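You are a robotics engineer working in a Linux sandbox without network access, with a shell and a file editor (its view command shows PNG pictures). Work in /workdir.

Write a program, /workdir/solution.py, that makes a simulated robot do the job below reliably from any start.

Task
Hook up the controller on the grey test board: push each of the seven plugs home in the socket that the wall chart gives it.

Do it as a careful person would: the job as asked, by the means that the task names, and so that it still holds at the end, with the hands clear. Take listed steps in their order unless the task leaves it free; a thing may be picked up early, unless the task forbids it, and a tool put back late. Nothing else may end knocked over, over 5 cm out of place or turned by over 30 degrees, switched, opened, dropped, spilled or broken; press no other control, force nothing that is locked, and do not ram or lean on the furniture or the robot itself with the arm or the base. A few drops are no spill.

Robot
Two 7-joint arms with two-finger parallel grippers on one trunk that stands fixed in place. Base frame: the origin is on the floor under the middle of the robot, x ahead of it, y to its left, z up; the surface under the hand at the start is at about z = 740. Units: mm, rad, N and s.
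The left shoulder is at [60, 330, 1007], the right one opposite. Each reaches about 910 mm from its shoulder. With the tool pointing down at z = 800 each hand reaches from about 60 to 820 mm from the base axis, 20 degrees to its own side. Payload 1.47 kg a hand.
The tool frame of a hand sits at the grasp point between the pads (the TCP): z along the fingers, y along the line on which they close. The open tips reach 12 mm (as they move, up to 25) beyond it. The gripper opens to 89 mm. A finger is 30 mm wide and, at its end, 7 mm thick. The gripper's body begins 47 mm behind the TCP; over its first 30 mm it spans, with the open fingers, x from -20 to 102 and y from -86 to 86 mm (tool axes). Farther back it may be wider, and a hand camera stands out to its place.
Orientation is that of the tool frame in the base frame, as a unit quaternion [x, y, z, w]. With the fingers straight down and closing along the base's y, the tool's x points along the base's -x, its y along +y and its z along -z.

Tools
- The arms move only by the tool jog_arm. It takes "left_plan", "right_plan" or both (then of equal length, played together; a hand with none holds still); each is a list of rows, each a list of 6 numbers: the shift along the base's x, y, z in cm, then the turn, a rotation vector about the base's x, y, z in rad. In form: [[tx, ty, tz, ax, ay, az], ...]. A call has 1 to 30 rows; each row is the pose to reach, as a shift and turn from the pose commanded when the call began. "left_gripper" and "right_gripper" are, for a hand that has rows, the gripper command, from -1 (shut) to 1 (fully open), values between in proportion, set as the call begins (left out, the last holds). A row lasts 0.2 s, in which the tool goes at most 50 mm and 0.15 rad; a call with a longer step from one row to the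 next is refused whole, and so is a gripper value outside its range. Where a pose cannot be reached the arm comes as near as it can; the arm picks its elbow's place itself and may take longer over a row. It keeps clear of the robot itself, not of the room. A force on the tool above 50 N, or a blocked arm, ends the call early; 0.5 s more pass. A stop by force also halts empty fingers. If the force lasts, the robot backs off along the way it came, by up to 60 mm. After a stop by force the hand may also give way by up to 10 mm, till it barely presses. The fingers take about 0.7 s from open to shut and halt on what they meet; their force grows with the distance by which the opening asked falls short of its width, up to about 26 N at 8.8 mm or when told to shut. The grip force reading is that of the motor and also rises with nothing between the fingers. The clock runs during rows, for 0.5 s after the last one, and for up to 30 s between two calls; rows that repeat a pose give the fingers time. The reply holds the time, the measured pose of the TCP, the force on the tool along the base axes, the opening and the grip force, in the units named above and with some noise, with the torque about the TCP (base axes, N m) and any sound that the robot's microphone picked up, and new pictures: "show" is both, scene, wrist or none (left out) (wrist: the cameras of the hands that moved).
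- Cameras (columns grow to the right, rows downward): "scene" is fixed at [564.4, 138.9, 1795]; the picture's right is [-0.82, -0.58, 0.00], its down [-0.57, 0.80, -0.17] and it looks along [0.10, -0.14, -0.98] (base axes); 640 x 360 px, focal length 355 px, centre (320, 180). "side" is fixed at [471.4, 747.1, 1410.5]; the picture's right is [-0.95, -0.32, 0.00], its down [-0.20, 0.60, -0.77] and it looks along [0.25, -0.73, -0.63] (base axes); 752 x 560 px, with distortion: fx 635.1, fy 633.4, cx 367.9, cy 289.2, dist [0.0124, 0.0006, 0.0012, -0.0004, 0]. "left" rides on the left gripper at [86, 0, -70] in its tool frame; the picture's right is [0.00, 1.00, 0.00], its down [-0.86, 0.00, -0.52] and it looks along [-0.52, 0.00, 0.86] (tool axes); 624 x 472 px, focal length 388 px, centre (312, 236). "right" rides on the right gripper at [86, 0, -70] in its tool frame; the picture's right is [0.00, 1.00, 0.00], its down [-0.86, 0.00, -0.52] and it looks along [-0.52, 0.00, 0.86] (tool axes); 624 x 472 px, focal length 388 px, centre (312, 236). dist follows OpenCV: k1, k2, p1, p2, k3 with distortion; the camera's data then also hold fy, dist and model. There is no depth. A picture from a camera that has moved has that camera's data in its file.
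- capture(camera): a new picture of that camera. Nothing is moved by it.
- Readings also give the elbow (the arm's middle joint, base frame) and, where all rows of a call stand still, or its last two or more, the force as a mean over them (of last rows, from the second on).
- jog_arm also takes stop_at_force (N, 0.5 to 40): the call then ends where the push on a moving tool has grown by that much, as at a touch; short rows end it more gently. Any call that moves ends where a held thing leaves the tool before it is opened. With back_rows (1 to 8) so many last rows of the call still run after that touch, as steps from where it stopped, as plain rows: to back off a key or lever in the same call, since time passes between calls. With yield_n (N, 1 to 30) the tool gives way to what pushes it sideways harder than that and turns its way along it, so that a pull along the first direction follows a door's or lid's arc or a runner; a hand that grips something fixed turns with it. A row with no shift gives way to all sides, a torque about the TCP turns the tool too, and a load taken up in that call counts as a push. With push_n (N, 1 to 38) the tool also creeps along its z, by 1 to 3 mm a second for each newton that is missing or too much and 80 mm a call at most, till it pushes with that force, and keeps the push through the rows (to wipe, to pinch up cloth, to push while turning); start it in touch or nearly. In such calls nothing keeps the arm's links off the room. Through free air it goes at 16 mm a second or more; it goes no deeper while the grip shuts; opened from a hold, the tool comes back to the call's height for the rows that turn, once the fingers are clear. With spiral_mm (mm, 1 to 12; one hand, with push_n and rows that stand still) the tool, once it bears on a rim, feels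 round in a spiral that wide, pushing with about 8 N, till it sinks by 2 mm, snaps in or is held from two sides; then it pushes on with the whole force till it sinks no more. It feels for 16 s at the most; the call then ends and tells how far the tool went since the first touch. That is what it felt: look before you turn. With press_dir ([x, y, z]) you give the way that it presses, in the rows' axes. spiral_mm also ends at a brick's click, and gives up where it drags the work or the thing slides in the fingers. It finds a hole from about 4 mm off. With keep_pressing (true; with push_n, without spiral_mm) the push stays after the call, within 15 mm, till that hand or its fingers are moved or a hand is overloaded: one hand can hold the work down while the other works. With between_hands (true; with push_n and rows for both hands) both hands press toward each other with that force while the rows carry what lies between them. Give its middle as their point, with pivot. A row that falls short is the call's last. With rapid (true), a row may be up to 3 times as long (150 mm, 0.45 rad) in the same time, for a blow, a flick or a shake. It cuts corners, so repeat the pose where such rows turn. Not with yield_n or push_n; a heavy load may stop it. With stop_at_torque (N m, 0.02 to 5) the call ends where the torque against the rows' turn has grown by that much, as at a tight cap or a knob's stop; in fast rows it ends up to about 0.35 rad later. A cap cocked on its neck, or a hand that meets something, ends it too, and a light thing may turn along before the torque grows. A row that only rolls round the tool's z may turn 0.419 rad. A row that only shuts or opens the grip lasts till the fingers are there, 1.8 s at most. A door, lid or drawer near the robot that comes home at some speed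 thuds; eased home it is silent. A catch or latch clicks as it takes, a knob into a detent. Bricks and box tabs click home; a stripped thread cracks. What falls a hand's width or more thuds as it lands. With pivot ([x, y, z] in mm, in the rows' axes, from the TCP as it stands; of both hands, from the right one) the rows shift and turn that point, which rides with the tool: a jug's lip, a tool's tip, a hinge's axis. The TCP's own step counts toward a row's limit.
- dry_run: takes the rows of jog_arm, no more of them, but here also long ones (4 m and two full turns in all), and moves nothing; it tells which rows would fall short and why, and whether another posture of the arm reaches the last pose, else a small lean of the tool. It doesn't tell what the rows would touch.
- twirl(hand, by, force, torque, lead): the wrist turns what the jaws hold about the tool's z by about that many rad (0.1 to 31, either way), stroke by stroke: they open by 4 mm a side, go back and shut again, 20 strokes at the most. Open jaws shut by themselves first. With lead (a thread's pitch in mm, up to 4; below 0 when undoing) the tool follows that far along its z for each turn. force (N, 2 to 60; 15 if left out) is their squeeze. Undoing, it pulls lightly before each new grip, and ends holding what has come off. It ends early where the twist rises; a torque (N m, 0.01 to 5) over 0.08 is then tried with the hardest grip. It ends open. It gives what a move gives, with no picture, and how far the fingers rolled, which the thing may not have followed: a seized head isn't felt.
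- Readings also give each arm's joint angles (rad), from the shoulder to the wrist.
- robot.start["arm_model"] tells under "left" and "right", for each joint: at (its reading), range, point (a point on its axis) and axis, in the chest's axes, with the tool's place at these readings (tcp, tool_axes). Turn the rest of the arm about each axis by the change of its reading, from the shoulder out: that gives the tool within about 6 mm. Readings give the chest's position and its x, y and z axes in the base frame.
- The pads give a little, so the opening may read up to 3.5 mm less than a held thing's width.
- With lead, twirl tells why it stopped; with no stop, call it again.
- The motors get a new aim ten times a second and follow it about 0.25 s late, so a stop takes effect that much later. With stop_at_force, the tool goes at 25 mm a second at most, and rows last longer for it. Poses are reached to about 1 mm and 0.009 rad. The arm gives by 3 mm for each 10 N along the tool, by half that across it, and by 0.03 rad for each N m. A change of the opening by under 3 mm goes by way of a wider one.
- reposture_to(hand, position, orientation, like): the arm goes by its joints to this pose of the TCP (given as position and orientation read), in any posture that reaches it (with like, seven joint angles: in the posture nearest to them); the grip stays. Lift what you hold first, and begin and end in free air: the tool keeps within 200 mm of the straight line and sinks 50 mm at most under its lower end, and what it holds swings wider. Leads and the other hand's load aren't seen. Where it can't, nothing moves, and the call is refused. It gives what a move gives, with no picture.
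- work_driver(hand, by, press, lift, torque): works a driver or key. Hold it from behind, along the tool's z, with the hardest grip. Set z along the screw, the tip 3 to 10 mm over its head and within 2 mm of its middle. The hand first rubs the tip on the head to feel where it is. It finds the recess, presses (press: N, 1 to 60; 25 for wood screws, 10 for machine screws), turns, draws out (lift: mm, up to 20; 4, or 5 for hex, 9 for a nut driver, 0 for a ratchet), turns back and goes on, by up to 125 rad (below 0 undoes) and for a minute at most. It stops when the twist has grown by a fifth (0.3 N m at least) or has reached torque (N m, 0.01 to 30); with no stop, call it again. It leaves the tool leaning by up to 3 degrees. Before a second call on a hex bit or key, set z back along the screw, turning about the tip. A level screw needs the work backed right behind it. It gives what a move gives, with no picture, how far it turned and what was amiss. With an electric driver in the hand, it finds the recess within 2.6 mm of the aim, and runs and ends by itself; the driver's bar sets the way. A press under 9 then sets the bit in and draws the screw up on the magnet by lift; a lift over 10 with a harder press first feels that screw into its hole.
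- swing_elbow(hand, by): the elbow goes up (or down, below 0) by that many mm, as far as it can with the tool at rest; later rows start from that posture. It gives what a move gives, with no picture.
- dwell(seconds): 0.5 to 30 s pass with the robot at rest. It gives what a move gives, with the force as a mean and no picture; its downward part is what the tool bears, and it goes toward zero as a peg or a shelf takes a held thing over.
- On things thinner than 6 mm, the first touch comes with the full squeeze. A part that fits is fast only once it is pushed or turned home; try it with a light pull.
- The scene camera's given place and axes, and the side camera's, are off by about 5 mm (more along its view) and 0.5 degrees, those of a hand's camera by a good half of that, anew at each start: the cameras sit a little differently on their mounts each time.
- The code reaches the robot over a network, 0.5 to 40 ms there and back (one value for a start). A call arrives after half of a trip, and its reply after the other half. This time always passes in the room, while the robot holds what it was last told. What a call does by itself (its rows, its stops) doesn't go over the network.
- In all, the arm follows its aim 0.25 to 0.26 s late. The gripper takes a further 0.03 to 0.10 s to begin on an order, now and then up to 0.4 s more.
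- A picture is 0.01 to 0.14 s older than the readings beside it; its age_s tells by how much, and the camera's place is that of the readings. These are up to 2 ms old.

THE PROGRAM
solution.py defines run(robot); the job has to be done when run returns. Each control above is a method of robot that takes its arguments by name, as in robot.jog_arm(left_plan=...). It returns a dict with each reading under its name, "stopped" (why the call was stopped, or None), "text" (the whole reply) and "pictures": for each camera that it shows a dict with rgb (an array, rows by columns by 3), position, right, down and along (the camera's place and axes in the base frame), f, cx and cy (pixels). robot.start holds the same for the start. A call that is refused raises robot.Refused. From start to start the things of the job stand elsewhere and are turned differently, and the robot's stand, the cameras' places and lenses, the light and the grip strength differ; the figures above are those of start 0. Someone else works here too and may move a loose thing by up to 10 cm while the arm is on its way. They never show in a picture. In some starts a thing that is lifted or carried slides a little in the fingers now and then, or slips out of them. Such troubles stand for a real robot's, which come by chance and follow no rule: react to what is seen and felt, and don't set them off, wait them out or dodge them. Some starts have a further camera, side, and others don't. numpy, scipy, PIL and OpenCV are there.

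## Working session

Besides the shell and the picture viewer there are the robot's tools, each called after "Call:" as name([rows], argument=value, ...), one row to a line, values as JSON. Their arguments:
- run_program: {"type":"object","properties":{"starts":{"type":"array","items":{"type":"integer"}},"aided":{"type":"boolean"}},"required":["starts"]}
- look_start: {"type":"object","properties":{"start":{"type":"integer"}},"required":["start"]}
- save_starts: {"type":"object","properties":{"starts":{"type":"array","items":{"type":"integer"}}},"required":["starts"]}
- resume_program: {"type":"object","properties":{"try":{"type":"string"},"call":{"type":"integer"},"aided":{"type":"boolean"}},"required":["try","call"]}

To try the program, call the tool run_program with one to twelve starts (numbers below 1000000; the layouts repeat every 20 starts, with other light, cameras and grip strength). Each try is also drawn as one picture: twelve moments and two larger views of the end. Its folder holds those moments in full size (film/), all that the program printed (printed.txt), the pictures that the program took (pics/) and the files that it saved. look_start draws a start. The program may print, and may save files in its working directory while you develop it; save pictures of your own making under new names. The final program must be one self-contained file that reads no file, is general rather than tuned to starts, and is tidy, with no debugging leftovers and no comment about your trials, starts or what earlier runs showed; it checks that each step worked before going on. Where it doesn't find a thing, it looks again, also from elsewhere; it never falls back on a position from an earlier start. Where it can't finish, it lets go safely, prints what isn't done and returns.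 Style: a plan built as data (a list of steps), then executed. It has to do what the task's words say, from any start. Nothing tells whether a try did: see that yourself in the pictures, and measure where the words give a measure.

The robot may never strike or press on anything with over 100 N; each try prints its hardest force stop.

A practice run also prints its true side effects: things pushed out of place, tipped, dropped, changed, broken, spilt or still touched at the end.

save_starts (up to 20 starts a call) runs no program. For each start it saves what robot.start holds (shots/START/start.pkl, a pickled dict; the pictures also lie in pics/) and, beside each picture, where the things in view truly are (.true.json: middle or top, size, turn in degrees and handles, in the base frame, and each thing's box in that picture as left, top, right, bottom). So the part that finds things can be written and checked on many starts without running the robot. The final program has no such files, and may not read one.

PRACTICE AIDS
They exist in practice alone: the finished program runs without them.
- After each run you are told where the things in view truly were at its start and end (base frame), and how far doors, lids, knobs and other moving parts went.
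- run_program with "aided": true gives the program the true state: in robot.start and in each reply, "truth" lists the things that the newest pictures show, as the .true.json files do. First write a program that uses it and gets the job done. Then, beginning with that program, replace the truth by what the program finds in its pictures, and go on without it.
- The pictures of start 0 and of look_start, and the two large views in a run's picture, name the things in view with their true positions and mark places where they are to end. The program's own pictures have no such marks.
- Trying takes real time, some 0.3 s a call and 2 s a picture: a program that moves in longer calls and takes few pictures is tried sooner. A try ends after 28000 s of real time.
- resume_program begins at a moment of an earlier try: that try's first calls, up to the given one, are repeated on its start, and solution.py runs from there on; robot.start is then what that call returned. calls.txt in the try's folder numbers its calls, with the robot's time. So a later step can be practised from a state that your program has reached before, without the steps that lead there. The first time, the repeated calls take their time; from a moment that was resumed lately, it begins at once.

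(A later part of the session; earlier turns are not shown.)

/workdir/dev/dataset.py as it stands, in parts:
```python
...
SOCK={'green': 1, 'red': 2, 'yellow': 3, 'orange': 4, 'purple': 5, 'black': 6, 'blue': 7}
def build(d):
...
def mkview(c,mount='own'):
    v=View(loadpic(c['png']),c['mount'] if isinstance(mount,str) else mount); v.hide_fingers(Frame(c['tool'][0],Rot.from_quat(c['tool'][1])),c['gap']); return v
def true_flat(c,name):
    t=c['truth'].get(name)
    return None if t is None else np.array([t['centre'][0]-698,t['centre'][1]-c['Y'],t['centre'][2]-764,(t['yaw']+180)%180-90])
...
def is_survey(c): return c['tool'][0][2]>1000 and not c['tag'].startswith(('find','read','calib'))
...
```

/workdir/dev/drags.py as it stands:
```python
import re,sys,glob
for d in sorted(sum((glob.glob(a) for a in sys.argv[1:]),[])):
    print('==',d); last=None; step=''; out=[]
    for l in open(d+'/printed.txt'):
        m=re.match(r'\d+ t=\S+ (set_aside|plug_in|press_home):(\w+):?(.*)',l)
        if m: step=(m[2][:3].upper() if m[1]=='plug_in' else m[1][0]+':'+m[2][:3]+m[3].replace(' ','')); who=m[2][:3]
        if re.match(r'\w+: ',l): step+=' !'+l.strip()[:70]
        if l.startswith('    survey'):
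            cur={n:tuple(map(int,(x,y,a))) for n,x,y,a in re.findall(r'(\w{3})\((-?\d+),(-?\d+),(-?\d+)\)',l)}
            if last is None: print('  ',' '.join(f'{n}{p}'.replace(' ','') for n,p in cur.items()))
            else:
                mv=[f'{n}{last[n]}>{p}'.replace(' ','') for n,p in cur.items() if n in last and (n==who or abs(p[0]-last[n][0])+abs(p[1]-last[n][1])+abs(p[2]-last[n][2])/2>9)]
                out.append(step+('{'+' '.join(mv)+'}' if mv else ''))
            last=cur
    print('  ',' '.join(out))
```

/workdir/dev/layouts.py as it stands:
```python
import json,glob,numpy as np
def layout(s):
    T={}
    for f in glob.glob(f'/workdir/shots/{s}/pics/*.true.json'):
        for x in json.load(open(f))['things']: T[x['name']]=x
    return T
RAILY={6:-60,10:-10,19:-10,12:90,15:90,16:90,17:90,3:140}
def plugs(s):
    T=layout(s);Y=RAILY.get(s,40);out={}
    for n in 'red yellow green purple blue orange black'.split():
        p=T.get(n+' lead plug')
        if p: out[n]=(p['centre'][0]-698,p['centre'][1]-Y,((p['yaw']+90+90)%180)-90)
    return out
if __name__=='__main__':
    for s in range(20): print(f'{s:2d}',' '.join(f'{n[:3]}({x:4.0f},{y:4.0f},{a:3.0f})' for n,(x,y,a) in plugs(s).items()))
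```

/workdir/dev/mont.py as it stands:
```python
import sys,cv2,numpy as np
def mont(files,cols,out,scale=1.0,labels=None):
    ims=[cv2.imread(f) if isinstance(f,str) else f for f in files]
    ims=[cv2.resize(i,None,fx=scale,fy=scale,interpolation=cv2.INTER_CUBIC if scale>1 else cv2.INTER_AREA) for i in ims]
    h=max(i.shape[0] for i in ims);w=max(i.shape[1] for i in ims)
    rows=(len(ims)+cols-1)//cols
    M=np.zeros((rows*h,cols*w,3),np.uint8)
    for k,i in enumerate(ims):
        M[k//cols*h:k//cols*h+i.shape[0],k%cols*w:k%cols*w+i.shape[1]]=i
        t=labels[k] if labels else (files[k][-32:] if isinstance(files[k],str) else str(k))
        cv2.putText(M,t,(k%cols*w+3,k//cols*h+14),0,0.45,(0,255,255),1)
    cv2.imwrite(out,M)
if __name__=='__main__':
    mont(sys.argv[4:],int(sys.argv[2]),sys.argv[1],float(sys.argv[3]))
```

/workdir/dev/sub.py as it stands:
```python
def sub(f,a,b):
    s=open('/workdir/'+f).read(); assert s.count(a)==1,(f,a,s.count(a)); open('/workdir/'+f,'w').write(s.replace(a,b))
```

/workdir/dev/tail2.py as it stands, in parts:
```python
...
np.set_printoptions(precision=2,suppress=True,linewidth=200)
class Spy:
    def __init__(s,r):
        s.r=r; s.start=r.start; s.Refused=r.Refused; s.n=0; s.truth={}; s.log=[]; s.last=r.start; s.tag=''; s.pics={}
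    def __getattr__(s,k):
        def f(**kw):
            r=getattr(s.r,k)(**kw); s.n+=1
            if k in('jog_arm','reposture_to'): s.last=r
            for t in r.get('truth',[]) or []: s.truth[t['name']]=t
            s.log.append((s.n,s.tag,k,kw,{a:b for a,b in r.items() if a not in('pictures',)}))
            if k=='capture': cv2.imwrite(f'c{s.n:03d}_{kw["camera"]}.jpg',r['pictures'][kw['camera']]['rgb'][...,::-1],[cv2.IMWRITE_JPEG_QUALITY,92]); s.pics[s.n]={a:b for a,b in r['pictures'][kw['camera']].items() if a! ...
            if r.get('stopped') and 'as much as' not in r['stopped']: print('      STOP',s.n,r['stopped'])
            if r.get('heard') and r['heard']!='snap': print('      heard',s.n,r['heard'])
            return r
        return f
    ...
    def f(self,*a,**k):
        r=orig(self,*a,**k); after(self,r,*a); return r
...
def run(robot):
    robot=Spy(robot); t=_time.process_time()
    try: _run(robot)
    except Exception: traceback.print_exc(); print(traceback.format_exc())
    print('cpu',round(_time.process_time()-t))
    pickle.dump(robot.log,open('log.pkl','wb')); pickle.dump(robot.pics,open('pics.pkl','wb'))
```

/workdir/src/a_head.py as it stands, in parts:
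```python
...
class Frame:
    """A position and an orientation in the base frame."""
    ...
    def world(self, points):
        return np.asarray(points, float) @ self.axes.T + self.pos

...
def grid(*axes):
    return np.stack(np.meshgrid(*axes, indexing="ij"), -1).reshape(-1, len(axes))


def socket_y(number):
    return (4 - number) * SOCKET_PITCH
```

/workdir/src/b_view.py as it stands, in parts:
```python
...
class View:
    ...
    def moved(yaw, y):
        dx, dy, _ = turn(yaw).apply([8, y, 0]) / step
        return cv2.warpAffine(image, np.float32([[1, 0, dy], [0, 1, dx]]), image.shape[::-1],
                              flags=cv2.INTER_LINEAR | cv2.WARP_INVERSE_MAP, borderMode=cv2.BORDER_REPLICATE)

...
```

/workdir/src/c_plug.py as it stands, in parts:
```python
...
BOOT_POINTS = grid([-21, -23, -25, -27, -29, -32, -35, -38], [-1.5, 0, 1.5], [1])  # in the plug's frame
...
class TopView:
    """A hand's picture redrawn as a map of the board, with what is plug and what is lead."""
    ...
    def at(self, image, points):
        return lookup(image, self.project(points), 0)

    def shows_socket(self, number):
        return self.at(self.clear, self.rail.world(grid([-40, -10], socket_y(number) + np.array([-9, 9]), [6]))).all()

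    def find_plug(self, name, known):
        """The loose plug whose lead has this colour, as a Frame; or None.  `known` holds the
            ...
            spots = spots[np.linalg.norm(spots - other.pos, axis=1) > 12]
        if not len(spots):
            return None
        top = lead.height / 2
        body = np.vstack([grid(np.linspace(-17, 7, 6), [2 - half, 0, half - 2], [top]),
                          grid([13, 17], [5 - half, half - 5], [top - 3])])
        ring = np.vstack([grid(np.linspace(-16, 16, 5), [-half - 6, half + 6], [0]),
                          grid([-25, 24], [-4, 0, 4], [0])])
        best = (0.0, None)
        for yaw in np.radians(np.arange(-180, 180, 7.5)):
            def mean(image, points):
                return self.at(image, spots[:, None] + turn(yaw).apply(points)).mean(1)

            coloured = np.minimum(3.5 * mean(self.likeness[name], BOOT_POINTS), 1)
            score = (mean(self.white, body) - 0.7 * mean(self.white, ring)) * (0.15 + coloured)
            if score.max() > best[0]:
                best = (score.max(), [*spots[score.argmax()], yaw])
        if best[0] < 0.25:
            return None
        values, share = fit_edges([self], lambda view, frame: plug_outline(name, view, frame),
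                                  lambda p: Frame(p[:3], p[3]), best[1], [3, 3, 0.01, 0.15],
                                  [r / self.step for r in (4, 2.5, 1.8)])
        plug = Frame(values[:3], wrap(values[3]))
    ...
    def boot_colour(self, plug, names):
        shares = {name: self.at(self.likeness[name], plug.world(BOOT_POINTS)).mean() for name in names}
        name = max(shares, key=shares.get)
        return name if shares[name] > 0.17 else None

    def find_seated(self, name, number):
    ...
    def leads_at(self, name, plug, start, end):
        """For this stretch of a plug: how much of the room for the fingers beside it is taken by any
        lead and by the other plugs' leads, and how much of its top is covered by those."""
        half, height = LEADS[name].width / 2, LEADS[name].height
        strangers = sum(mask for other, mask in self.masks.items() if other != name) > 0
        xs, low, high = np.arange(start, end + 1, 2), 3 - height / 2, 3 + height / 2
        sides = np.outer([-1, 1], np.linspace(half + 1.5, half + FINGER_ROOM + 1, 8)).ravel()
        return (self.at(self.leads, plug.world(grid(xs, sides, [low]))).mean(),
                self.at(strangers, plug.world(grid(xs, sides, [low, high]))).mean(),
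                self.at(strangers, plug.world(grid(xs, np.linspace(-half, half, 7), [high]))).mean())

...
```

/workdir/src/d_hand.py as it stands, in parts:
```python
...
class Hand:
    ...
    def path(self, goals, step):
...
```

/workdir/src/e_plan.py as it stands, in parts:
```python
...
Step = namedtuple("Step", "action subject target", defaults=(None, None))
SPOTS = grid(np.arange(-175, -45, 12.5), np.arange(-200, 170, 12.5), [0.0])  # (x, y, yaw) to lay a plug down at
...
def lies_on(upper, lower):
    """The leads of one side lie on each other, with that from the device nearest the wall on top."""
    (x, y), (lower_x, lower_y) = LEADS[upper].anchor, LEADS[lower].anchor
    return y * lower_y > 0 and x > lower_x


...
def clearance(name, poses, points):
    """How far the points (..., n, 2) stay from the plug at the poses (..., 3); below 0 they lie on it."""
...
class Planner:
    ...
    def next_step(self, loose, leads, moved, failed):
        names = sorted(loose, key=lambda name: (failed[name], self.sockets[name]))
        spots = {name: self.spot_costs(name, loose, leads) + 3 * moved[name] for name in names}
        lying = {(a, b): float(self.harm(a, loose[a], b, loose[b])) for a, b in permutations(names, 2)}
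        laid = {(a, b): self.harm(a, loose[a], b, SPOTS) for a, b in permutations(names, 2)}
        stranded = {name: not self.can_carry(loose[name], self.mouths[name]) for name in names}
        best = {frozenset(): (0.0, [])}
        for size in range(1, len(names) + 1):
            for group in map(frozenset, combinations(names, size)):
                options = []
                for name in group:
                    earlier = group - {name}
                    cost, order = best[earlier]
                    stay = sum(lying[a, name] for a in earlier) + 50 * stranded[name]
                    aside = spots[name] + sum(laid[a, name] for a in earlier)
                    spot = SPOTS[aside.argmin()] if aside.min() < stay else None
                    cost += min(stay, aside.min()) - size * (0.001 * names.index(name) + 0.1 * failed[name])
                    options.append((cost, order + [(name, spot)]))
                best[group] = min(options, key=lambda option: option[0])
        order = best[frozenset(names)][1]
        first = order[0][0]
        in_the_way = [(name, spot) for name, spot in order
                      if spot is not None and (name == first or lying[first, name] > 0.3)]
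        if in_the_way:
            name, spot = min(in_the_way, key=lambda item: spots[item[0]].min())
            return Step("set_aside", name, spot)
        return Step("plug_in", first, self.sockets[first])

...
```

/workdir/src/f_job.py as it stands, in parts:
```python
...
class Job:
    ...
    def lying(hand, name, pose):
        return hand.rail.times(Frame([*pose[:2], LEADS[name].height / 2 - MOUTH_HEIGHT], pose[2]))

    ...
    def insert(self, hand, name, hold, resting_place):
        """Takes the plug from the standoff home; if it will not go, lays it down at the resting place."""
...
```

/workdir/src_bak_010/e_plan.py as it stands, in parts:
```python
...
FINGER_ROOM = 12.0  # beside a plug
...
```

```bash
cd /workdir && python3 - <<'E'
import sys; sys.path.insert(0,'dev')
from sub import sub
sub('src/e_plan.py','''        in_the_way = [(name, spot) for name, spot in order
                      if spot is not None and (name == first or lying[first, name] > 0.3)]
        if in_the_way:
            name, spot = min(in_the_way, key=lambda item: spots[item[0]].min())
            return Step("set_aside", name, spot)
''','''        for name, spot in reversed(order):
            if spot is not None and (name == first or lies_on(first, name) or lying[first, name] > 0.3):
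                return Step("set_aside", name, spot)
''')
E
python3 dev/t_plan.py
```

```text
0 10 yel(-73,90>-138,112) RED YEL GRE blu(-68,-27>-125,-38) ora(-67,-126>-125,-162) BLA ORA BLU PUR 2.3
1 11 gre(-84,40>-150,50) yel(-68,103>-138,125) RED YEL GRE pur(-100,-9>-125,0) ora(-82,-94>-125,-100) BLA ORA BLU[21] PUR 3.0
2 10 gre(-96,65>-150,50) yel(-92,125>-138,125) RED YEL GRE blu(-74,-26>-125,-62) BLA ORA BLU PUR 3.3
3 9 gre(-119,48>-150,50) yel(-66,86>-138,100) RED YEL GRE BLA ORA[22] BLU[17] PUR[20] 2.4
4 9 RED YEL[20] GRE[20] pur(-89,-3>-125,0) blu(-72,-69>-125,-62) BLA ORA BLU PUR 1.7
5 9 RED YEL GRE pur(-79,-19>-125,0) ora(-102,-101>-125,-112) BLA ORA BLU PUR 2.1
6 11 yel(-94,87>-175,112) RED YEL GRE[25] pur(-80,1>-125,0) blu(-85,-49>-125,-50) ora(-66,-139>-125,-162) BLA ORA BLU PUR 2.4
7 8 RED YEL GRE[21] ora(-74,-105>-125,-100) BLA ORA BLU PUR 1.4
8 11 gre(-106,57>-150,50) yel(-62,113>-150,150) RED YEL GRE pur(-81,-18>-125,-12) blu(-68,-68>-125,-62) BLA ORA[20] BLU PUR 2.5
9 9 yel(-107,104>-138,100) RED YEL GRE blu(-94,-56>-125,-88) BLA ORA[19] BLU PUR 1.8
10 12 gre(-101,41>-162,50) yel(-102,86>-150,112) RED YEL GRE pur(-83,-16>-125,0) blu(-85,-50>-125,-75) ora(-68,-138>-125,-138) BLA ORA BLU PUR 2.5
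11 10 gre(-93,45>-150,50) yel(-102,93>-162,112) RED YEL GRE blu(-103,-72>-125,-75) BLA ORA[17] BLU PUR[18] 2.8
12 9 gre(-142,67>-162,62) RED YEL GRE ora(-113,-115>-125,-112) BLA ORA BLU PUR 1.9
13 10 gre(-103,62>-150,50) yel(-59,111>-138,138) RED YEL GRE pur(-96,-19>-125,-12) BLA ORA[19] BLU PUR 2.5
14 9 yel(-74,109>-125,88) RED YEL GRE ora(-102,-90>-125,-100) BLA ORA BLU[22] PUR[24] 2.3
15 9 yel(-75,80>-175,125) RED YEL GRE[23] pur(-77,-24>-125,-12) BLA ORA BLU PUR 1.9
16 11 gre(-90,49>-150,50) yel(-96,93>-175,112) RED YEL GRE pur(-72,-13>-125,0) ora(-75,-87>-125,-112) BLA ORA BLU PUR 2.5
17 10 gre(-106,71>-162,62) RED YEL[23] GRE blu(-99,-22>-125,-38) ora(-55,-107>-125,-150) BLA ORA BLU PUR 2.4
18 9 RED YEL[17] GRE pur(-74,-4>-125,0) blu(-93,-56>-125,-50) BLA ORA BLU PUR 2.2
19 11 yel(-98,106>-138,125) RED YEL GRE pur(-92,-13>-125,-12) blu(-96,-65>-125,-75) ora(-59,-99>-125,-125) BLA ORA BLU PUR 2.2
```

```bash
cd /workdir && cat dev/show_find.py dev/t_find.py; R=runs/012_start116; S=runs/012_start110; python3 dev/mont.py /tmp/m.png 3 0.9 $R/c089_left.jpg $R/c102_left.jpg $R/c127_left.jpg $S/c170_right.jpg $S/c194_right.jpg $S/c205_right.jpg
```

```text
exec(open('/workdir/dev/dataset.py').read())
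ims=[]
for spec in sys.argv[1:]:
    run,n,name=spec.split(':'); c=[c for c in build('/workdir/runs/'+run) if c['n']==int(n)][0]
    rail=Frame(*c['rail']); v=mkview(c); t=true_flat(c,name); x,y=t[:2]
    top=TopView(v,rail,np.arange(-280,10,1.0),np.arange(-300,280,1.0)) if is_survey(c) else TopView(v,rail,np.arange(x-90,x+70,0.5),np.arange(y-110,y+110,0.5))
    p=top.find_plug(name,{n:Frame(rail.world([-9,socket_y(k),0]),0.) for n,k in SOCK.items() if true_flat(c,n) is not None and true_flat(c,n)[0]>-16}); print(spec,t,p and (p.pos-rail.pos,np.degrees(p.yaw)))
    cells=grid(np.arange(x-55,x+45,0.25),np.arange(y-45,y+45,0.25),[top.level]).reshape(400,360,3); W=rail.world(cells)
    rgb,_=v.resample(v.rgb,W); a=rgb[...,::-1].astype('uint8').copy()
    b=cv2.cvtColor(np.clip(lookup(top.relief,top.project(W)),0,255).astype('uint8'),cv2.COLOR_GRAY2BGR); b[top.at(top.masks[name],W)>0]=(0,160,0)
    if p:
        u=(top.project(p.world(plug_outline(name,top,p)[:,:3]))[:,::-1]*top.step+top.corner-[x-55,y-45])*4
        for i,j in u: cv2.circle(b,(int(j),int(i)),1,(0,0,255),-1)
    ims+=[a,b]
mont(ims,4,'/tmp/m.png')
exec(open('/workdir/dev/dataset.py').read())
from multiprocessing import Pool
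def one(c):
    rail=Frame(*c['rail']); v=mkview(c); out=[]
    flat=lambda p:np.array([p.pos[0]-rail.pos[0],p.pos[1]-rail.pos[1],np.degrees(p.yaw)])
    if is_survey(c):
        top=TopView(v,rail,np.arange(-280,10,1.0),np.arange(-300,280,1.0))
        S={n:top.find_seated(n,k) for n,k in SOCK.items()}; known={n:s for n,s in S.items() if s}
        for name in sorted(SOCK,key='black'.__eq__):
            t=true_flat(c,name); s=S[name]; p=None if s else top.find_plug(name,known)
            if p: known[name]=p
            vis=t is not None and top.at(top.clear,rail.times(Frame(t[:3],np.radians(t[3]))).world(grid([-33,0,9 if t[0]>-12 else 19],[-8,8],[5]))).min()>0
            out.append(('survey',c['run'],c['n'],name,t,vis,s and flat(s),p and flat(p)))
    else:
        name=c['tag'].split(':')[1]; t=true_flat(c,name) if name in SOCK else None
        if t is not None and t[0]<-12:
            x,y=t[:2]
            top=TopView(v,rail,np.arange(x-90,x+70,0.5),np.arange(y-110,y+110,0.5)); p=top.find_plug(name,{n:Frame(rail.world([-9,socket_y(k),0]),0.) for n,k in SOCK.items() if true_flat(c,n) is not None and true_flat(c,n)[0]>-16})
            out.append(('close',c['run'],c['n'],name,t,True,None,p and flat(p)))
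    return out
if __name__=='__main__':
    C=[c for c in allcaps(*sys.argv[2:3]) if (is_survey(c) and sys.argv[1]!='close') or (is_close(c) and sys.argv[1]!='survey')]
    with Pool(2) as P: R=[r for o in P.map(one,C) for r in o]
    E={'survey':[],'close':[],'seat':[]}
    for kind,run,n,name,t,vis,s,p in R:
        tag=f'{kind} {run} {n} {name} true {t}'
        if s is not None:
            if t is None or t[0]<-20: print('FALSE SEAT',tag,s)
            else: E['seat'].append([s[0]-t[0]])
        elif p is not None:
            if t is None: print('UNLISTED',tag,p); continue
            e=p-t[[0,1,3]]; e[2]=(e[2]+180)%360-180
            if np.abs(e[:2]).max()>(2.5 if kind=='close' else 4) or abs(e[2])>(3 if kind=='close' else 8): print('OFF',tag,e,vis)
            E[kind].append(e)
        elif vis: print('MISS',tag)
    for k,e in E.items():
        if e: print(k,len(e),'mean',np.mean(e,0),'std',np.std(e,0),'min',np.min(e,0),'max',np.max(e,0))
```

View /tmp/m.png

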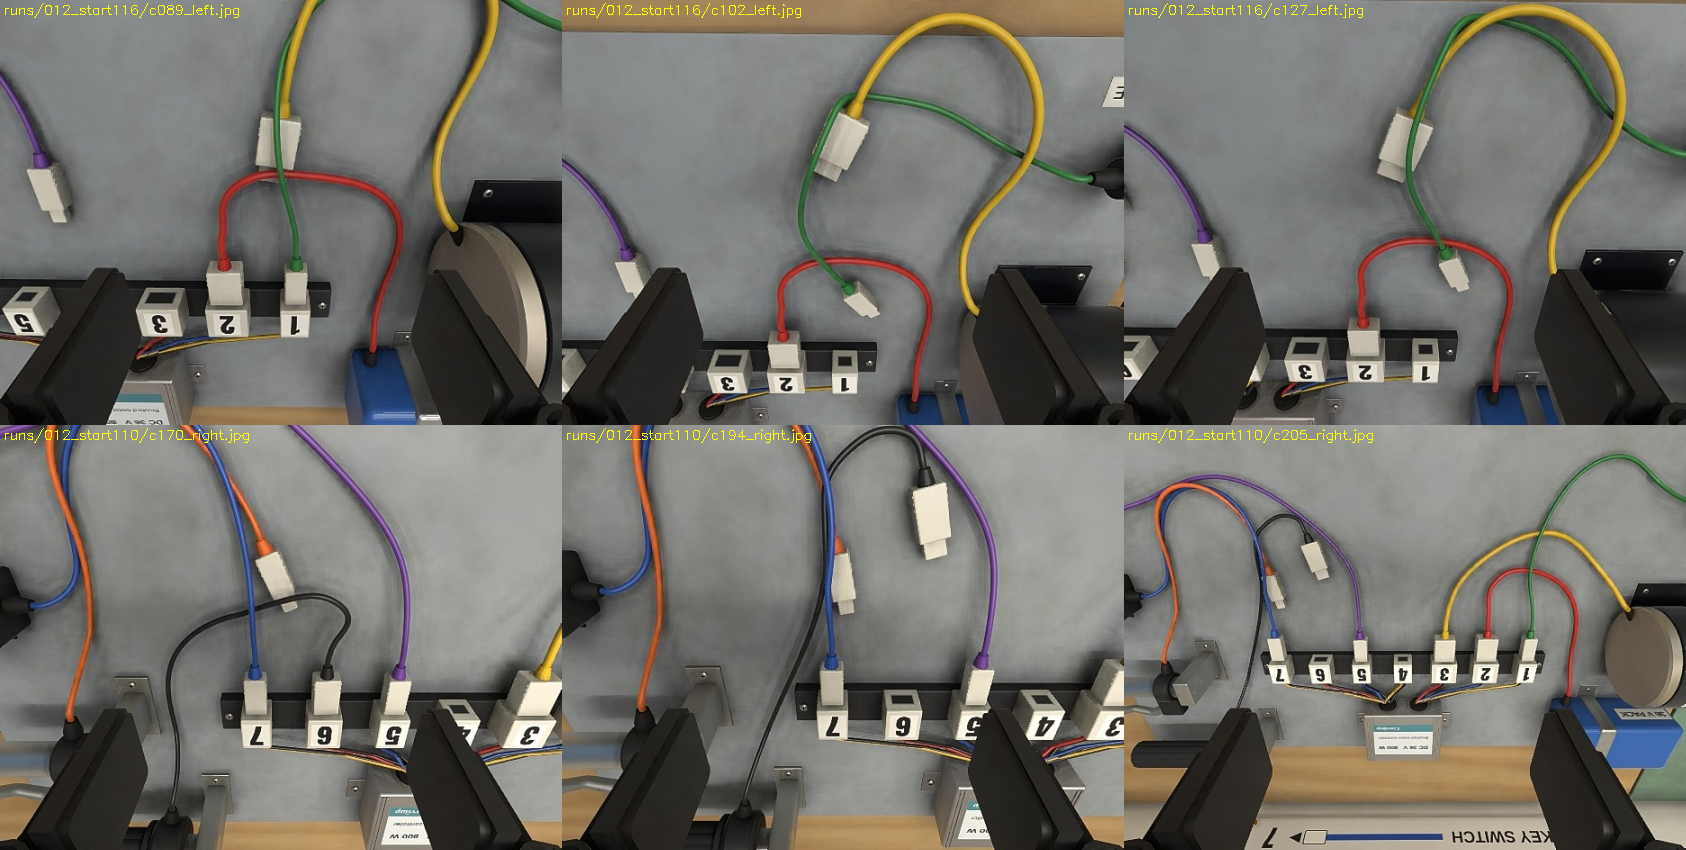

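```bash
cd /workdir && python3 - <<'E'
import sys; sys.path.insert(0,'dev')
from sub import sub
sub('src/c_plug.py','''        shares = {name: self.at(self.likeness[name], plug.world(BOOT_POINTS)).mean() for name in names}
        name = max(shares, key=shares.get)
''','''        """Of the leads at the plug's boot, that which ends there; another runs on past the body."""
        across = plug.world(grid([-14, -6, 2], np.arange(-20, 21), [3])).reshape(3, -1, 3)
        shares = {name: self.at(self.likeness[name], plug.world(BOOT_POINTS)).mean() for name in names}
        name = max(names, key=lambda name: shares[name] * (1 - 0.75 * self.at(self.masks[name], across).max(1).mean()))
''')
sub('src/e_plan.py','''        lying = {(a, b): float''','''        for name, other in permutations(names, 2):
            if failed[name] > moved[other] and clearance(name, loose[name], leads[other]) < FINGER_ROOM / 2:
                return Step("set_aside", other, SPOTS[spots[other].argmin()])
        lying = {(a, b): float''')
E
time python3 dev/t_find.py all '/workdir/runs/01[12]_*' 2>&1 | cut -c1-170 | tail -50
```

```text
MISS close 011_start28 397 black true [ -47. -138.  -14.   -3.]
MISS survey 011_start28 404 black true [ -47. -138.  -14.   -3.]
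MISS survey 011_start28 414 black true [ -47. -138.  -14.   -3.]
MISS survey 011_start28 416 black true [ -47. -138.  -14.   -3.]
MISS close 011_start28 418 black true [ -47. -138.  -14.   -3.]
MISS survey 011_start28 425 black true [ -47. -138.  -14.   -3.]
MISS survey 011_start28 427 black true [ -47. -138.  -14.   -3.]
MISS survey 011_start28 429 black true [ -47. -138.  -14.   -3.]
MISS survey 011_start28 441 black true [ -47. -138.  -14.   -3.]
MISS survey 011_start28 443 black true [ -47. -138.  -14.   -3.]
MISS survey 011_start28 445 black true [ -47. -138.  -14.   -3.]
MISS close 011_start28 447 black true [ -47. -138.  -14.   -3.]
MISS survey 011_start28 454 black true [ -47. -138.  -14.   -3.]
MISS survey 011_start28 456 black true [ -47. -138.  -14.   -3.]
MISS survey 011_start28 466 black true [ -47. -138.  -14.   -3.]
OFF survey 011_start28 468 black true [ -47. -138.  -14.   -3.] [ -3.16   7.28 179.99] True
MISS survey 011_start28 470 black true [ -47. -138.  -14.   -3.]
MISS close 011_start28 472 black true [ -47. -138.  -14.   -3.]
MISS survey 011_start28 479 black true [ -47. -138.  -14.   -3.]
MISS survey 011_start28 481 black true [ -47. -138.  -14.   -3.]
MISS survey 011_start28 494 black true [ -47. -138.  -14.   -3.]
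MISS survey 011_start28 496 black true [ -47. -138.  -14.   -3.]
MISS survey 011_start28 498 black true [ -47. -138.  -14.   -3.]
MISS survey 011_start28 507 black true [ -47. -138.  -14.   -3.]
MISS close 011_start28 509 black true [ -47. -138.  -14.   -3.]
MISS survey 011_start28 516 black true [ -47. -138.  -14.   -3.]
MISS survey 011_start28 518 black true [ -47. -138.  -14.   -3.]
MISS survey 011_start28 520 black true [ -47. -138.  -14.   -3.]
OFF close 011_start36 148 black true [ -57. -111.  -11.  -59.] [ 1.65  0.29 -5.15] True
OFF close 011_start36 230 black true [ -57. -111.  -11.  -56.] [ 1.58  0.7  -5.83] True
OFF close 011_start36 265 red true [-131.  125.   -5.    9.] [ 4.99  0.47 -3.13] True
MISS survey 012_start110 190 orange true [ -76. -131.  -14.   10.]
OFF survey 012_start110 192 orange true [ -76. -131.  -14.   10.] [ -0.24  -0.77 -11.54] True
OFF close 012_start110 194 orange true [ -76. -131.  -14.   10.] [-0.93  0.2  -3.49] True
MISS close 012_start110 203 orange true [ -77. -132.  -14.   10.]
MISS close 012_start110 207 orange true [ -77. -132.  -14.   10.]
MISS survey 012_start110 209 orange true [ -77. -132.  -14.   10.]
OFF survey 012_start110 211 orange true [ -77. -132.  -14.   10.] [  0.17   0.66 -11.42] True
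OFF close 012_start110 213 orange true [ -77. -132.  -14.   10.] [-0.27  0.68 -3.46] True
OFF survey 012_start110 215 orange true [ -77. -132.  -14.   10.] [  0.     1.02 -12.46] True
OFF close 012_start110 217 orange true [ -77. -132.  -14.   10.] [-0.39  0.59 -3.21] True
MISS survey 012_start110 219 orange true [ -77. -132.  -14.   10.]
OFF survey 012_start110 221 orange true [ -77. -132.  -14.   10.] [  0.07   0.74 -10.04] True
OFF close 012_start110 223 orange true [ -77. -132.  -14.   10.] [-0.39  0.58 -3.61] True
OFF survey 012_start110 225 orange true [ -77. -132.  -14.   10.] [ -0.1    0.89 -11.76] True
OFF close 012_start116 89 yellow true [-103.  125.  -13.   -8.] [-9.67  0.72  0.12] True
OFF close 012_start116 102 yellow true [-174.  132.  -12.  -25.] [ 0.75 -0.16  6.26] True
survey 990 mean [-0.27 -0.24  0.06] std [0.69 0.63 6.  ] min [ -3.16  -2.35 -12.46] max [ 10.19   7.28 179.99]
close 193 mean [-0.26 -0.15  0.03] std [0.9  0.39 1.06] min [-9.67 -1.14 -5.83] max [4.99 0.75 6.26]
seat 1308 mean [-0.62] std [1.23] min [-4.72] max [6.65]
real	2m9.183s
user	3m59.666s
sys	0m9.538s
```

```bash
cd /workdir && python3 dev/show_find.py 011_start28:404:black 011_start28:418:black 012_start110:203:orange 012_start110:209:orange 012_start116:89:yellow 012_start116:127:yellow
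```

```text
011_start28:404:black [ -47. -138.  -14.   -3.] None
011_start28:418:black [ -47. -138.  -14.   -3.] None
012_start110:203:orange [ -77. -132.  -14.   10.] None
012_start110:209:orange [ -77. -132.  -14.   10.] None
012_start116:89:yellow [-103.  125.  -13.   -8.] (array([-112.67,  125.72,  -13.  ]), np.float64(-7.875937691618138))
012_start116:127:yellow [-158.  119.  -13.  -22.] (array([-158.47,  119.  ,  -13.  ]), np.float64(-20.912723662604932))
```

View /tmp/m.png

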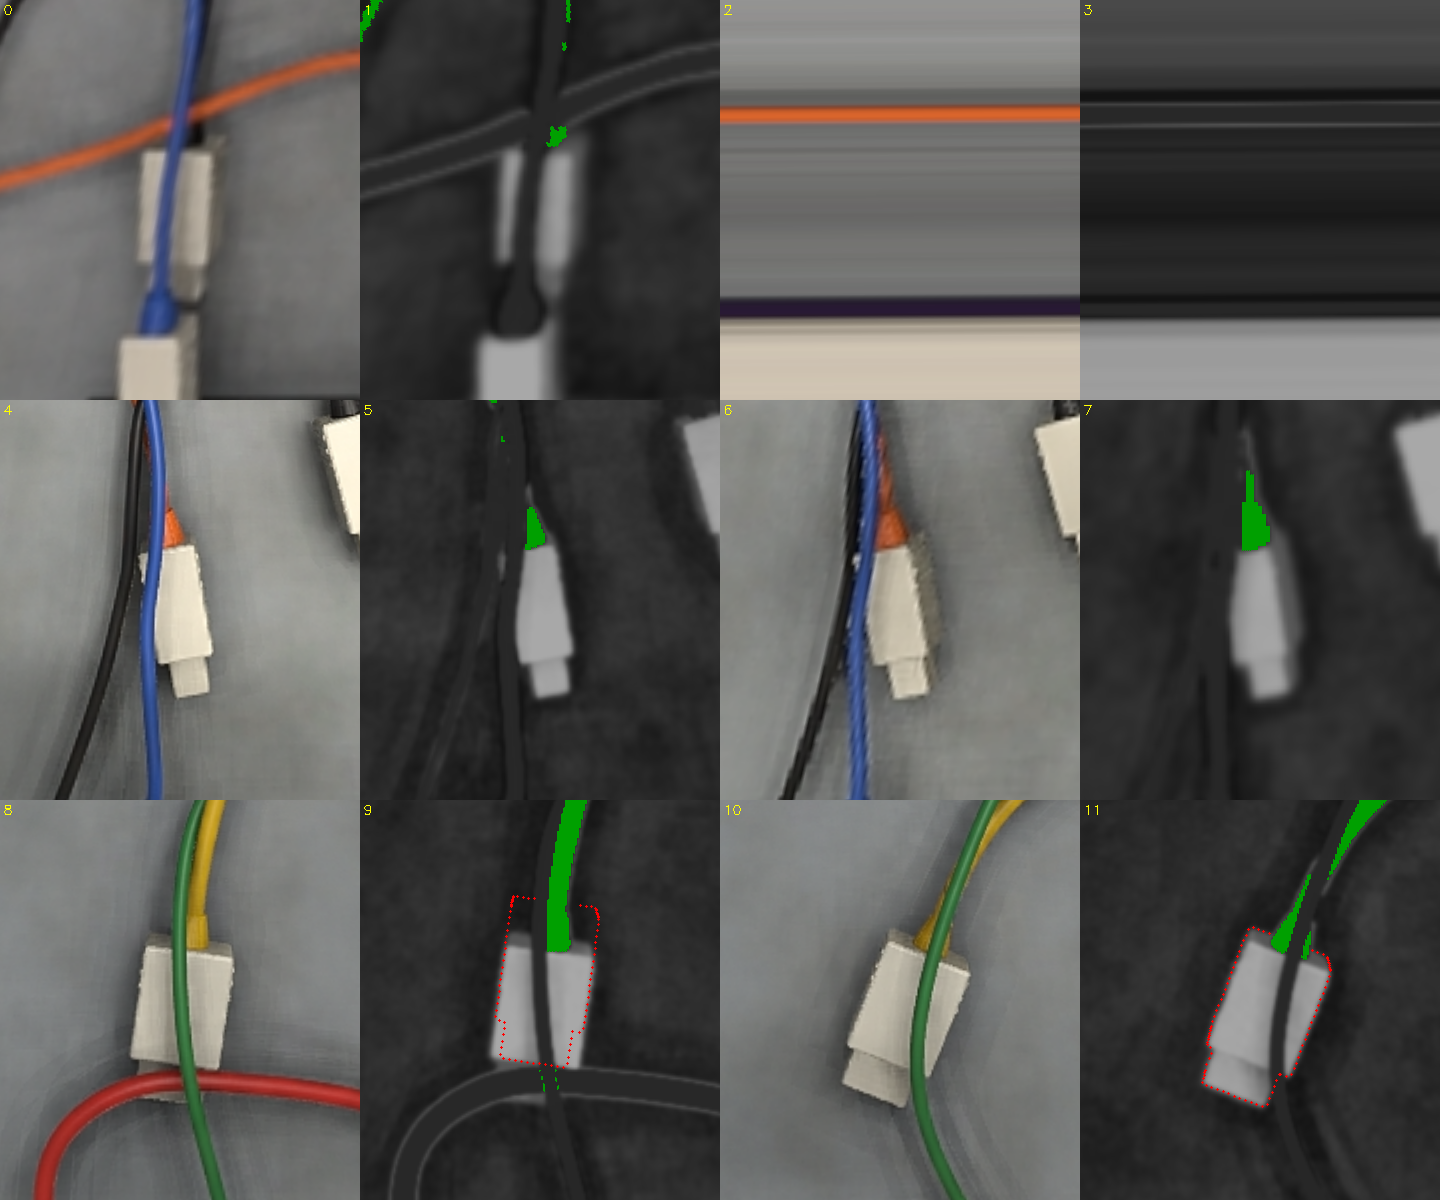

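```bash
cd /workdir && cat > /tmp/dbg.py <<'E'
exec(open('/workdir/dev/dataset.py').read())
_fe=fit_edges
def fit_edges(*a,**k):
    r=_fe(*a,**k); print('   fit',a[3],r); return r
_bc=TopView.boot_colour
def bc(self,plug,names):
    print('   boot',{n:round(float(self.at(self.likeness[n], plug.world(BOOT_POINTS)).mean()),2) for n in names}); return _bc(self,plug,names)
TopView.boot_colour=bc
for spec in sys.argv[1:]:
    run,n,name=spec.split(':'); c=[c for c in build('/workdir/runs/'+run) if c['n']==int(n)][0]
    rail=Frame(*c['rail']); v=mkview(c); t=true_flat(c,name); x,y=t[:2]
    top=TopView(v,rail,np.arange(-280,10,1.0),np.arange(-300,280,1.0)) if is_survey(c) else TopView(v,rail,np.arange(x-90,x+70,0.5),np.arange(y-110,y+110,0.5))
    p=top.find_plug(name,{n:Frame(rail.world([-9,socket_y(k),0]),0.) for n,k in SOCK.items() if true_flat(c,n) is not None and true_flat(c,n)[0]>-16}); print(spec,t,p and (p.pos-rail.pos,np.degrees(p.yaw)))
E
python3 /tmp/dbg.py 011_start28:404:black 012_start110:203:orange 012_start110:209:orange 012_start110:190:orange 012_start116:89:yellow
```

```text
   fit [np.float64(650.8056470696978), np.float64(-96.76341301699081), np.float64(749.8996864304723), np.float64(-0.1308996938995747)] (array([651.14, -98.59, 749.9 ,  -0.08]), 0.631578947368421)
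   boot {'black': 0.11, 'yellow': 0.0}
011_start28:404:black [ -47. -138.  -14.   -3.] None
   fit [np.float64(621.3572168113252), np.float64(-140.8919112383519), np.float64(749.9008905541688), np.float64(0.0)] (array([ 620.08, -141.18,  749.9 ,    0.18]), 0.7027027027027027)
   boot {'black': 0.08, 'orange': 0.08}
012_start110:203:orange [ -77. -132.  -14.   10.] None
   fit [np.float64(622.3798544661485), np.float64(-139.67503726125855), np.float64(749.9008905541688), np.float64(0.0)] (array([ 620.76, -139.76,  749.9 ,   -0.07]), 0.4246575342465753)
   boot {'black': 0.05, 'orange': 0.1}
012_start110:209:orange [ -77. -132.  -14.   10.] None
   fit [np.float64(622.3795891092554), np.float64(-139.6651004462288), np.float64(749.9008905541688), np.float64(0.0)] (array([ 621.05, -139.9 ,  749.9 ,   -0.06]), 0.3972602739726027)
   boot {'black': 0.04, 'orange': 0.16}
012_start110:190:orange [ -76. -131.  -14.   10.] None
   fit [np.float64(588.8035916717249), np.float64(217.42110203685291), np.float64(750.9038567292906), np.float64(-0.1308996938995747)] (array([585.19, 216.48, 750.9 ,  -0.14]), 0.34831460674157305)
   boot {'orange': 0.0, 'yellow': 1.0, 'blue': 0.0, 'purple': 0.0, 'black': 0.0}
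012_start116:89:yellow [-103.  125.  -13.   -8.] (array([-112.67,  125.72,  -13.  ]), np.float64(-7.875937691618138))
```

```bash
cd /workdir && python3 - <<'E'
import sys; sys.path.insert(0,'dev')
from sub import sub
sub('src/c_plug.py','''        return name if shares[name] > 0.17 else None
''','''        in_sight = 1 - self.at(self.strangers(name), plug.world(BOOT_POINTS)).mean()
        return name if shares[name] > 0.17 * max(in_sight, 0.35) else None
''')
sub('src/c_plug.py','''    def shows_socket(self, number):''','''    def strangers(self, name):
        return sum(mask for other, mask in self.masks.items() if other != name) > 0

    def shows_socket(self, number):''')
sub('src/c_plug.py','''        strangers = sum(mask for other, mask in self.masks.items() if other != name) > 0
        xs, low, high = np.arange(start, end + 1, 2), 3 - height / 2, 3 + height / 2
''','''        xs, low, high, strangers = np.arange(start, end + 1, 2), 3 - height / 2, 3 + height / 2, self.strangers(name)
''')
sub('src/c_plug.py','''        best = (0.0, None)
''','''        best, maybe_white = (0.0, None), np.maximum(self.white, 0.5 * self.strangers(name))
''')
sub('src/c_plug.py','''(mean(self.white, body) - 0.7''','''(mean(maybe_white, body) - 0.7''')
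E
time python3 dev/t_find.py all '/workdir/runs/01[012]_*' 2>&1 | cut -c1-170 | tail -70
```

```text
MISS survey 010_start2 297 black true [ -71. -155.  -12.  -34.]
OFF survey 010_start2 299 blue true [ -10. -137.    1.   -4.] [-75.57  -9.77 -39.47] False
OFF survey 010_start2 299 black true [ -71. -155.  -12.  -34.] [ 1.4  -2.67  8.14] True
OFF survey 010_start2 324 black true [ -71. -155.  -12.  -34.] [ 5.16 -5.22 -0.81] True
MISS survey 010_start2 326 black true [ -71. -155.  -12.  -34.]
MISS survey 010_start2 335 black true [ -71. -155.  -12.  -34.]
OFF survey 010_start2 351 black true [ -71. -155.  -12.  -34.] [ 5.02 -1.89  8.38] True
MISS survey 010_start2 353 black true [ -71. -155.  -12.  -34.]
OFF survey 010_start2 378 black true [ -71. -155.  -12.  -34.] [ 2.66 -4.39 -1.26] True
MISS survey 010_start2 380 black true [ -71. -155.  -12.  -34.]
OFF survey 010_start2 400 black true [ -71. -155.  -12.  -34.] [ 3.78 -5.3  -0.75] True
OFF survey 010_start2 402 blue true [ -10. -137.    1.   -4.] [-74.02 -10.24 -42.81] False
OFF survey 010_start2 402 black true [ -71. -155.  -12.  -34.] [ 2.19 -2.63  8.43] True
OFF survey 010_start2 422 black true [ -71. -155.  -12.  -34.] [ 4.85 -2.99  7.86] True
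OFF survey 010_start2 424 black true [ -71. -155.  -12.  -34.] [ 3.99 -2.81  8.45] True
OFF survey 010_start9 101 yellow true [-9. 46.  1.  0.] [-3.49  7.76  1.03] False
OFF survey 011_start21 130 blue true [-116.  -56.  -14.   11.] [-1.16  1.27 11.98] True
OFF survey 011_start21 138 blue true [-116.  -56.  -14.   11.] [-1.35  1.32  8.07] True
OFF survey 011_start21 170 yellow true [-45. 103. -13.   0.] [0.67 2.55 9.98] True
MISS survey 011_start21 212 yellow true [-26. 107. -13.   8.]
MISS survey 011_start21 224 yellow true [-26. 107. -13.   8.]
MISS close 011_start21 244 black true [ -38. -169.  -14.    4.]
MISS close 011_start21 280 black true [ -38. -169.  -14.    4.]
MISS close 011_start21 336 black true [ -38. -169.  -14.    4.]
MISS survey 011_start22 115 yellow true [-173.  112.  -13.  -41.]
OFF close 011_start22 235 green true [-90. 153. -12.  36.] [ 0.73 -0.76  3.8 ] True
MISS survey 011_start28 355 black true [ -47. -138.  -14.   -3.]
MISS survey 011_start28 370 black true [ -47. -138.  -14.   -3.]
MISS survey 011_start28 372 black true [ -47. -138.  -14.   -3.]
MISS close 011_start28 374 black true [ -47. -138.  -14.   -3.]
MISS survey 011_start28 381 black true [ -47. -138.  -14.   -3.]
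MISS survey 011_start28 383 black true [ -47. -138.  -14.   -3.]
MISS survey 011_start28 385 black true [ -47. -138.  -14.   -3.]
MISS close 011_start28 397 black true [ -47. -138.  -14.   -3.]
MISS survey 011_start28 416 black true [ -47. -138.  -14.   -3.]
MISS close 011_start28 418 black true [ -47. -138.  -14.   -3.]
MISS survey 011_start28 427 black true [ -47. -138.  -14.   -3.]
MISS survey 011_start28 429 black true [ -47. -138.  -14.   -3.]
MISS survey 011_start28 443 black true [ -47. -138.  -14.   -3.]
MISS survey 011_start28 445 black true [ -47. -138.  -14.   -3.]
MISS close 011_start28 447 black true [ -47. -138.  -14.   -3.]
MISS survey 011_start28 466 black true [ -47. -138.  -14.   -3.]
MISS survey 011_start28 468 black true [ -47. -138.  -14.   -3.]
MISS survey 011_start28 470 black true [ -47. -138.  -14.   -3.]
MISS close 011_start28 472 black true [ -47. -138.  -14.   -3.]
MISS survey 011_start28 481 black true [ -47. -138.  -14.   -3.]
MISS survey 011_start28 494 black true [ -47. -138.  -14.   -3.]
MISS survey 011_start28 496 black true [ -47. -138.  -14.   -3.]
MISS survey 011_start28 498 black true [ -47. -138.  -14.   -3.]
MISS close 011_start28 509 black true [ -47. -138.  -14.   -3.]
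MISS survey 011_start28 520 black true [ -47. -138.  -14.   -3.]
OFF close 011_start36 148 black true [ -57. -111.  -11.  -59.] [ 1.65  0.29 -5.15] True
OFF close 011_start36 230 black true [ -57. -111.  -11.  -56.] [ 1.58  0.7  -5.83] True
OFF close 011_start36 265 red true [-131.  125.   -5.    9.] [ 4.99  0.47 -3.13] True
MISS survey 012_start110 190 orange true [ -76. -131.  -14.   10.]
OFF survey 012_start110 192 orange true [ -76. -131.  -14.   10.] [ -0.24  -0.77 -11.54] True
OFF close 012_start110 194 orange true [ -76. -131.  -14.   10.] [-0.93  0.2  -3.49] True
OFF survey 012_start110 211 orange true [ -77. -132.  -14.   10.] [  0.17   0.66 -11.42] True
OFF close 012_start110 213 orange true [ -77. -132.  -14.   10.] [-0.27  0.68 -3.46] True
OFF close 012_start110 217 orange true [ -77. -132.  -14.   10.] [-0.39  0.59 -3.21] True
OFF survey 012_start110 221 orange true [ -77. -132.  -14.   10.] [  0.07   0.74 -10.04] True
OFF close 012_start110 223 orange true [ -77. -132.  -14.   10.] [-0.39  0.58 -3.61] True
OFF survey 012_start110 225 orange true [ -77. -132.  -14.   10.] [ -0.1    0.89 -11.76] True
survey 1886 mean [-0.39 -0.28 -0.08] std [2.51 0.67 1.81] min [-75.57 -10.24 -42.81] max [ 5.16  7.76 11.98]
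close 252 mean [-0.24 -0.2   0.02] std [0.55 0.4  0.86] min [-1.51 -1.23 -5.83] max [4.99 0.75 3.8 ]
seat 2419 mean [-0.63] std [1.04] min [-4.72] max [6.65]
real	5m2.989s
user	9m18.643s
sys	0m17.924s
```

```bash
cd /workdir && python3 - <<'E'
import sys; sys.path.insert(0,'dev')
from sub import sub
sub('dev/tail2.py','''class Spy:''','''import builtins
_LOG=[]
def print(*a):
    _LOG.append(' '.join(map(str,a)))
    with open('devlog.txt','a') as f: f.write(_LOG[-1]+'\\n')
class Spy:''')
sub('dev/tail2.py','''    print('cpu',round(_time.process_time()-t))
''','''    print('cpu',round(_time.process_time()-t)); builtins.print(_LOG[-2][-300:])
''')
E
grep -l printed.txt dev/*.py; sed -i "s#open(d+'/printed.txt')#open((glob.glob(d+'/devlog.txt') or [d+'/printed.txt'])[0])#" dev/drags.py; grep -n "printed.txt" dev/*.py; cat src/*.py dev/tail2.py > solution.py; python3 -m py_compile solution.py && echo ok
```

```text
dev/drags.py
dev/pushes.py
dev/t_sweep.py
dev/drags.py:4:    for l in open((glob.glob(d+'/devlog.txt') or [d+'/printed.txt'])[0]):
dev/pushes.py:6:    for l in open(d+'/printed.txt'):
dev/t_sweep.py:8:    for l in open(d+'/printed.txt'):
ok
```

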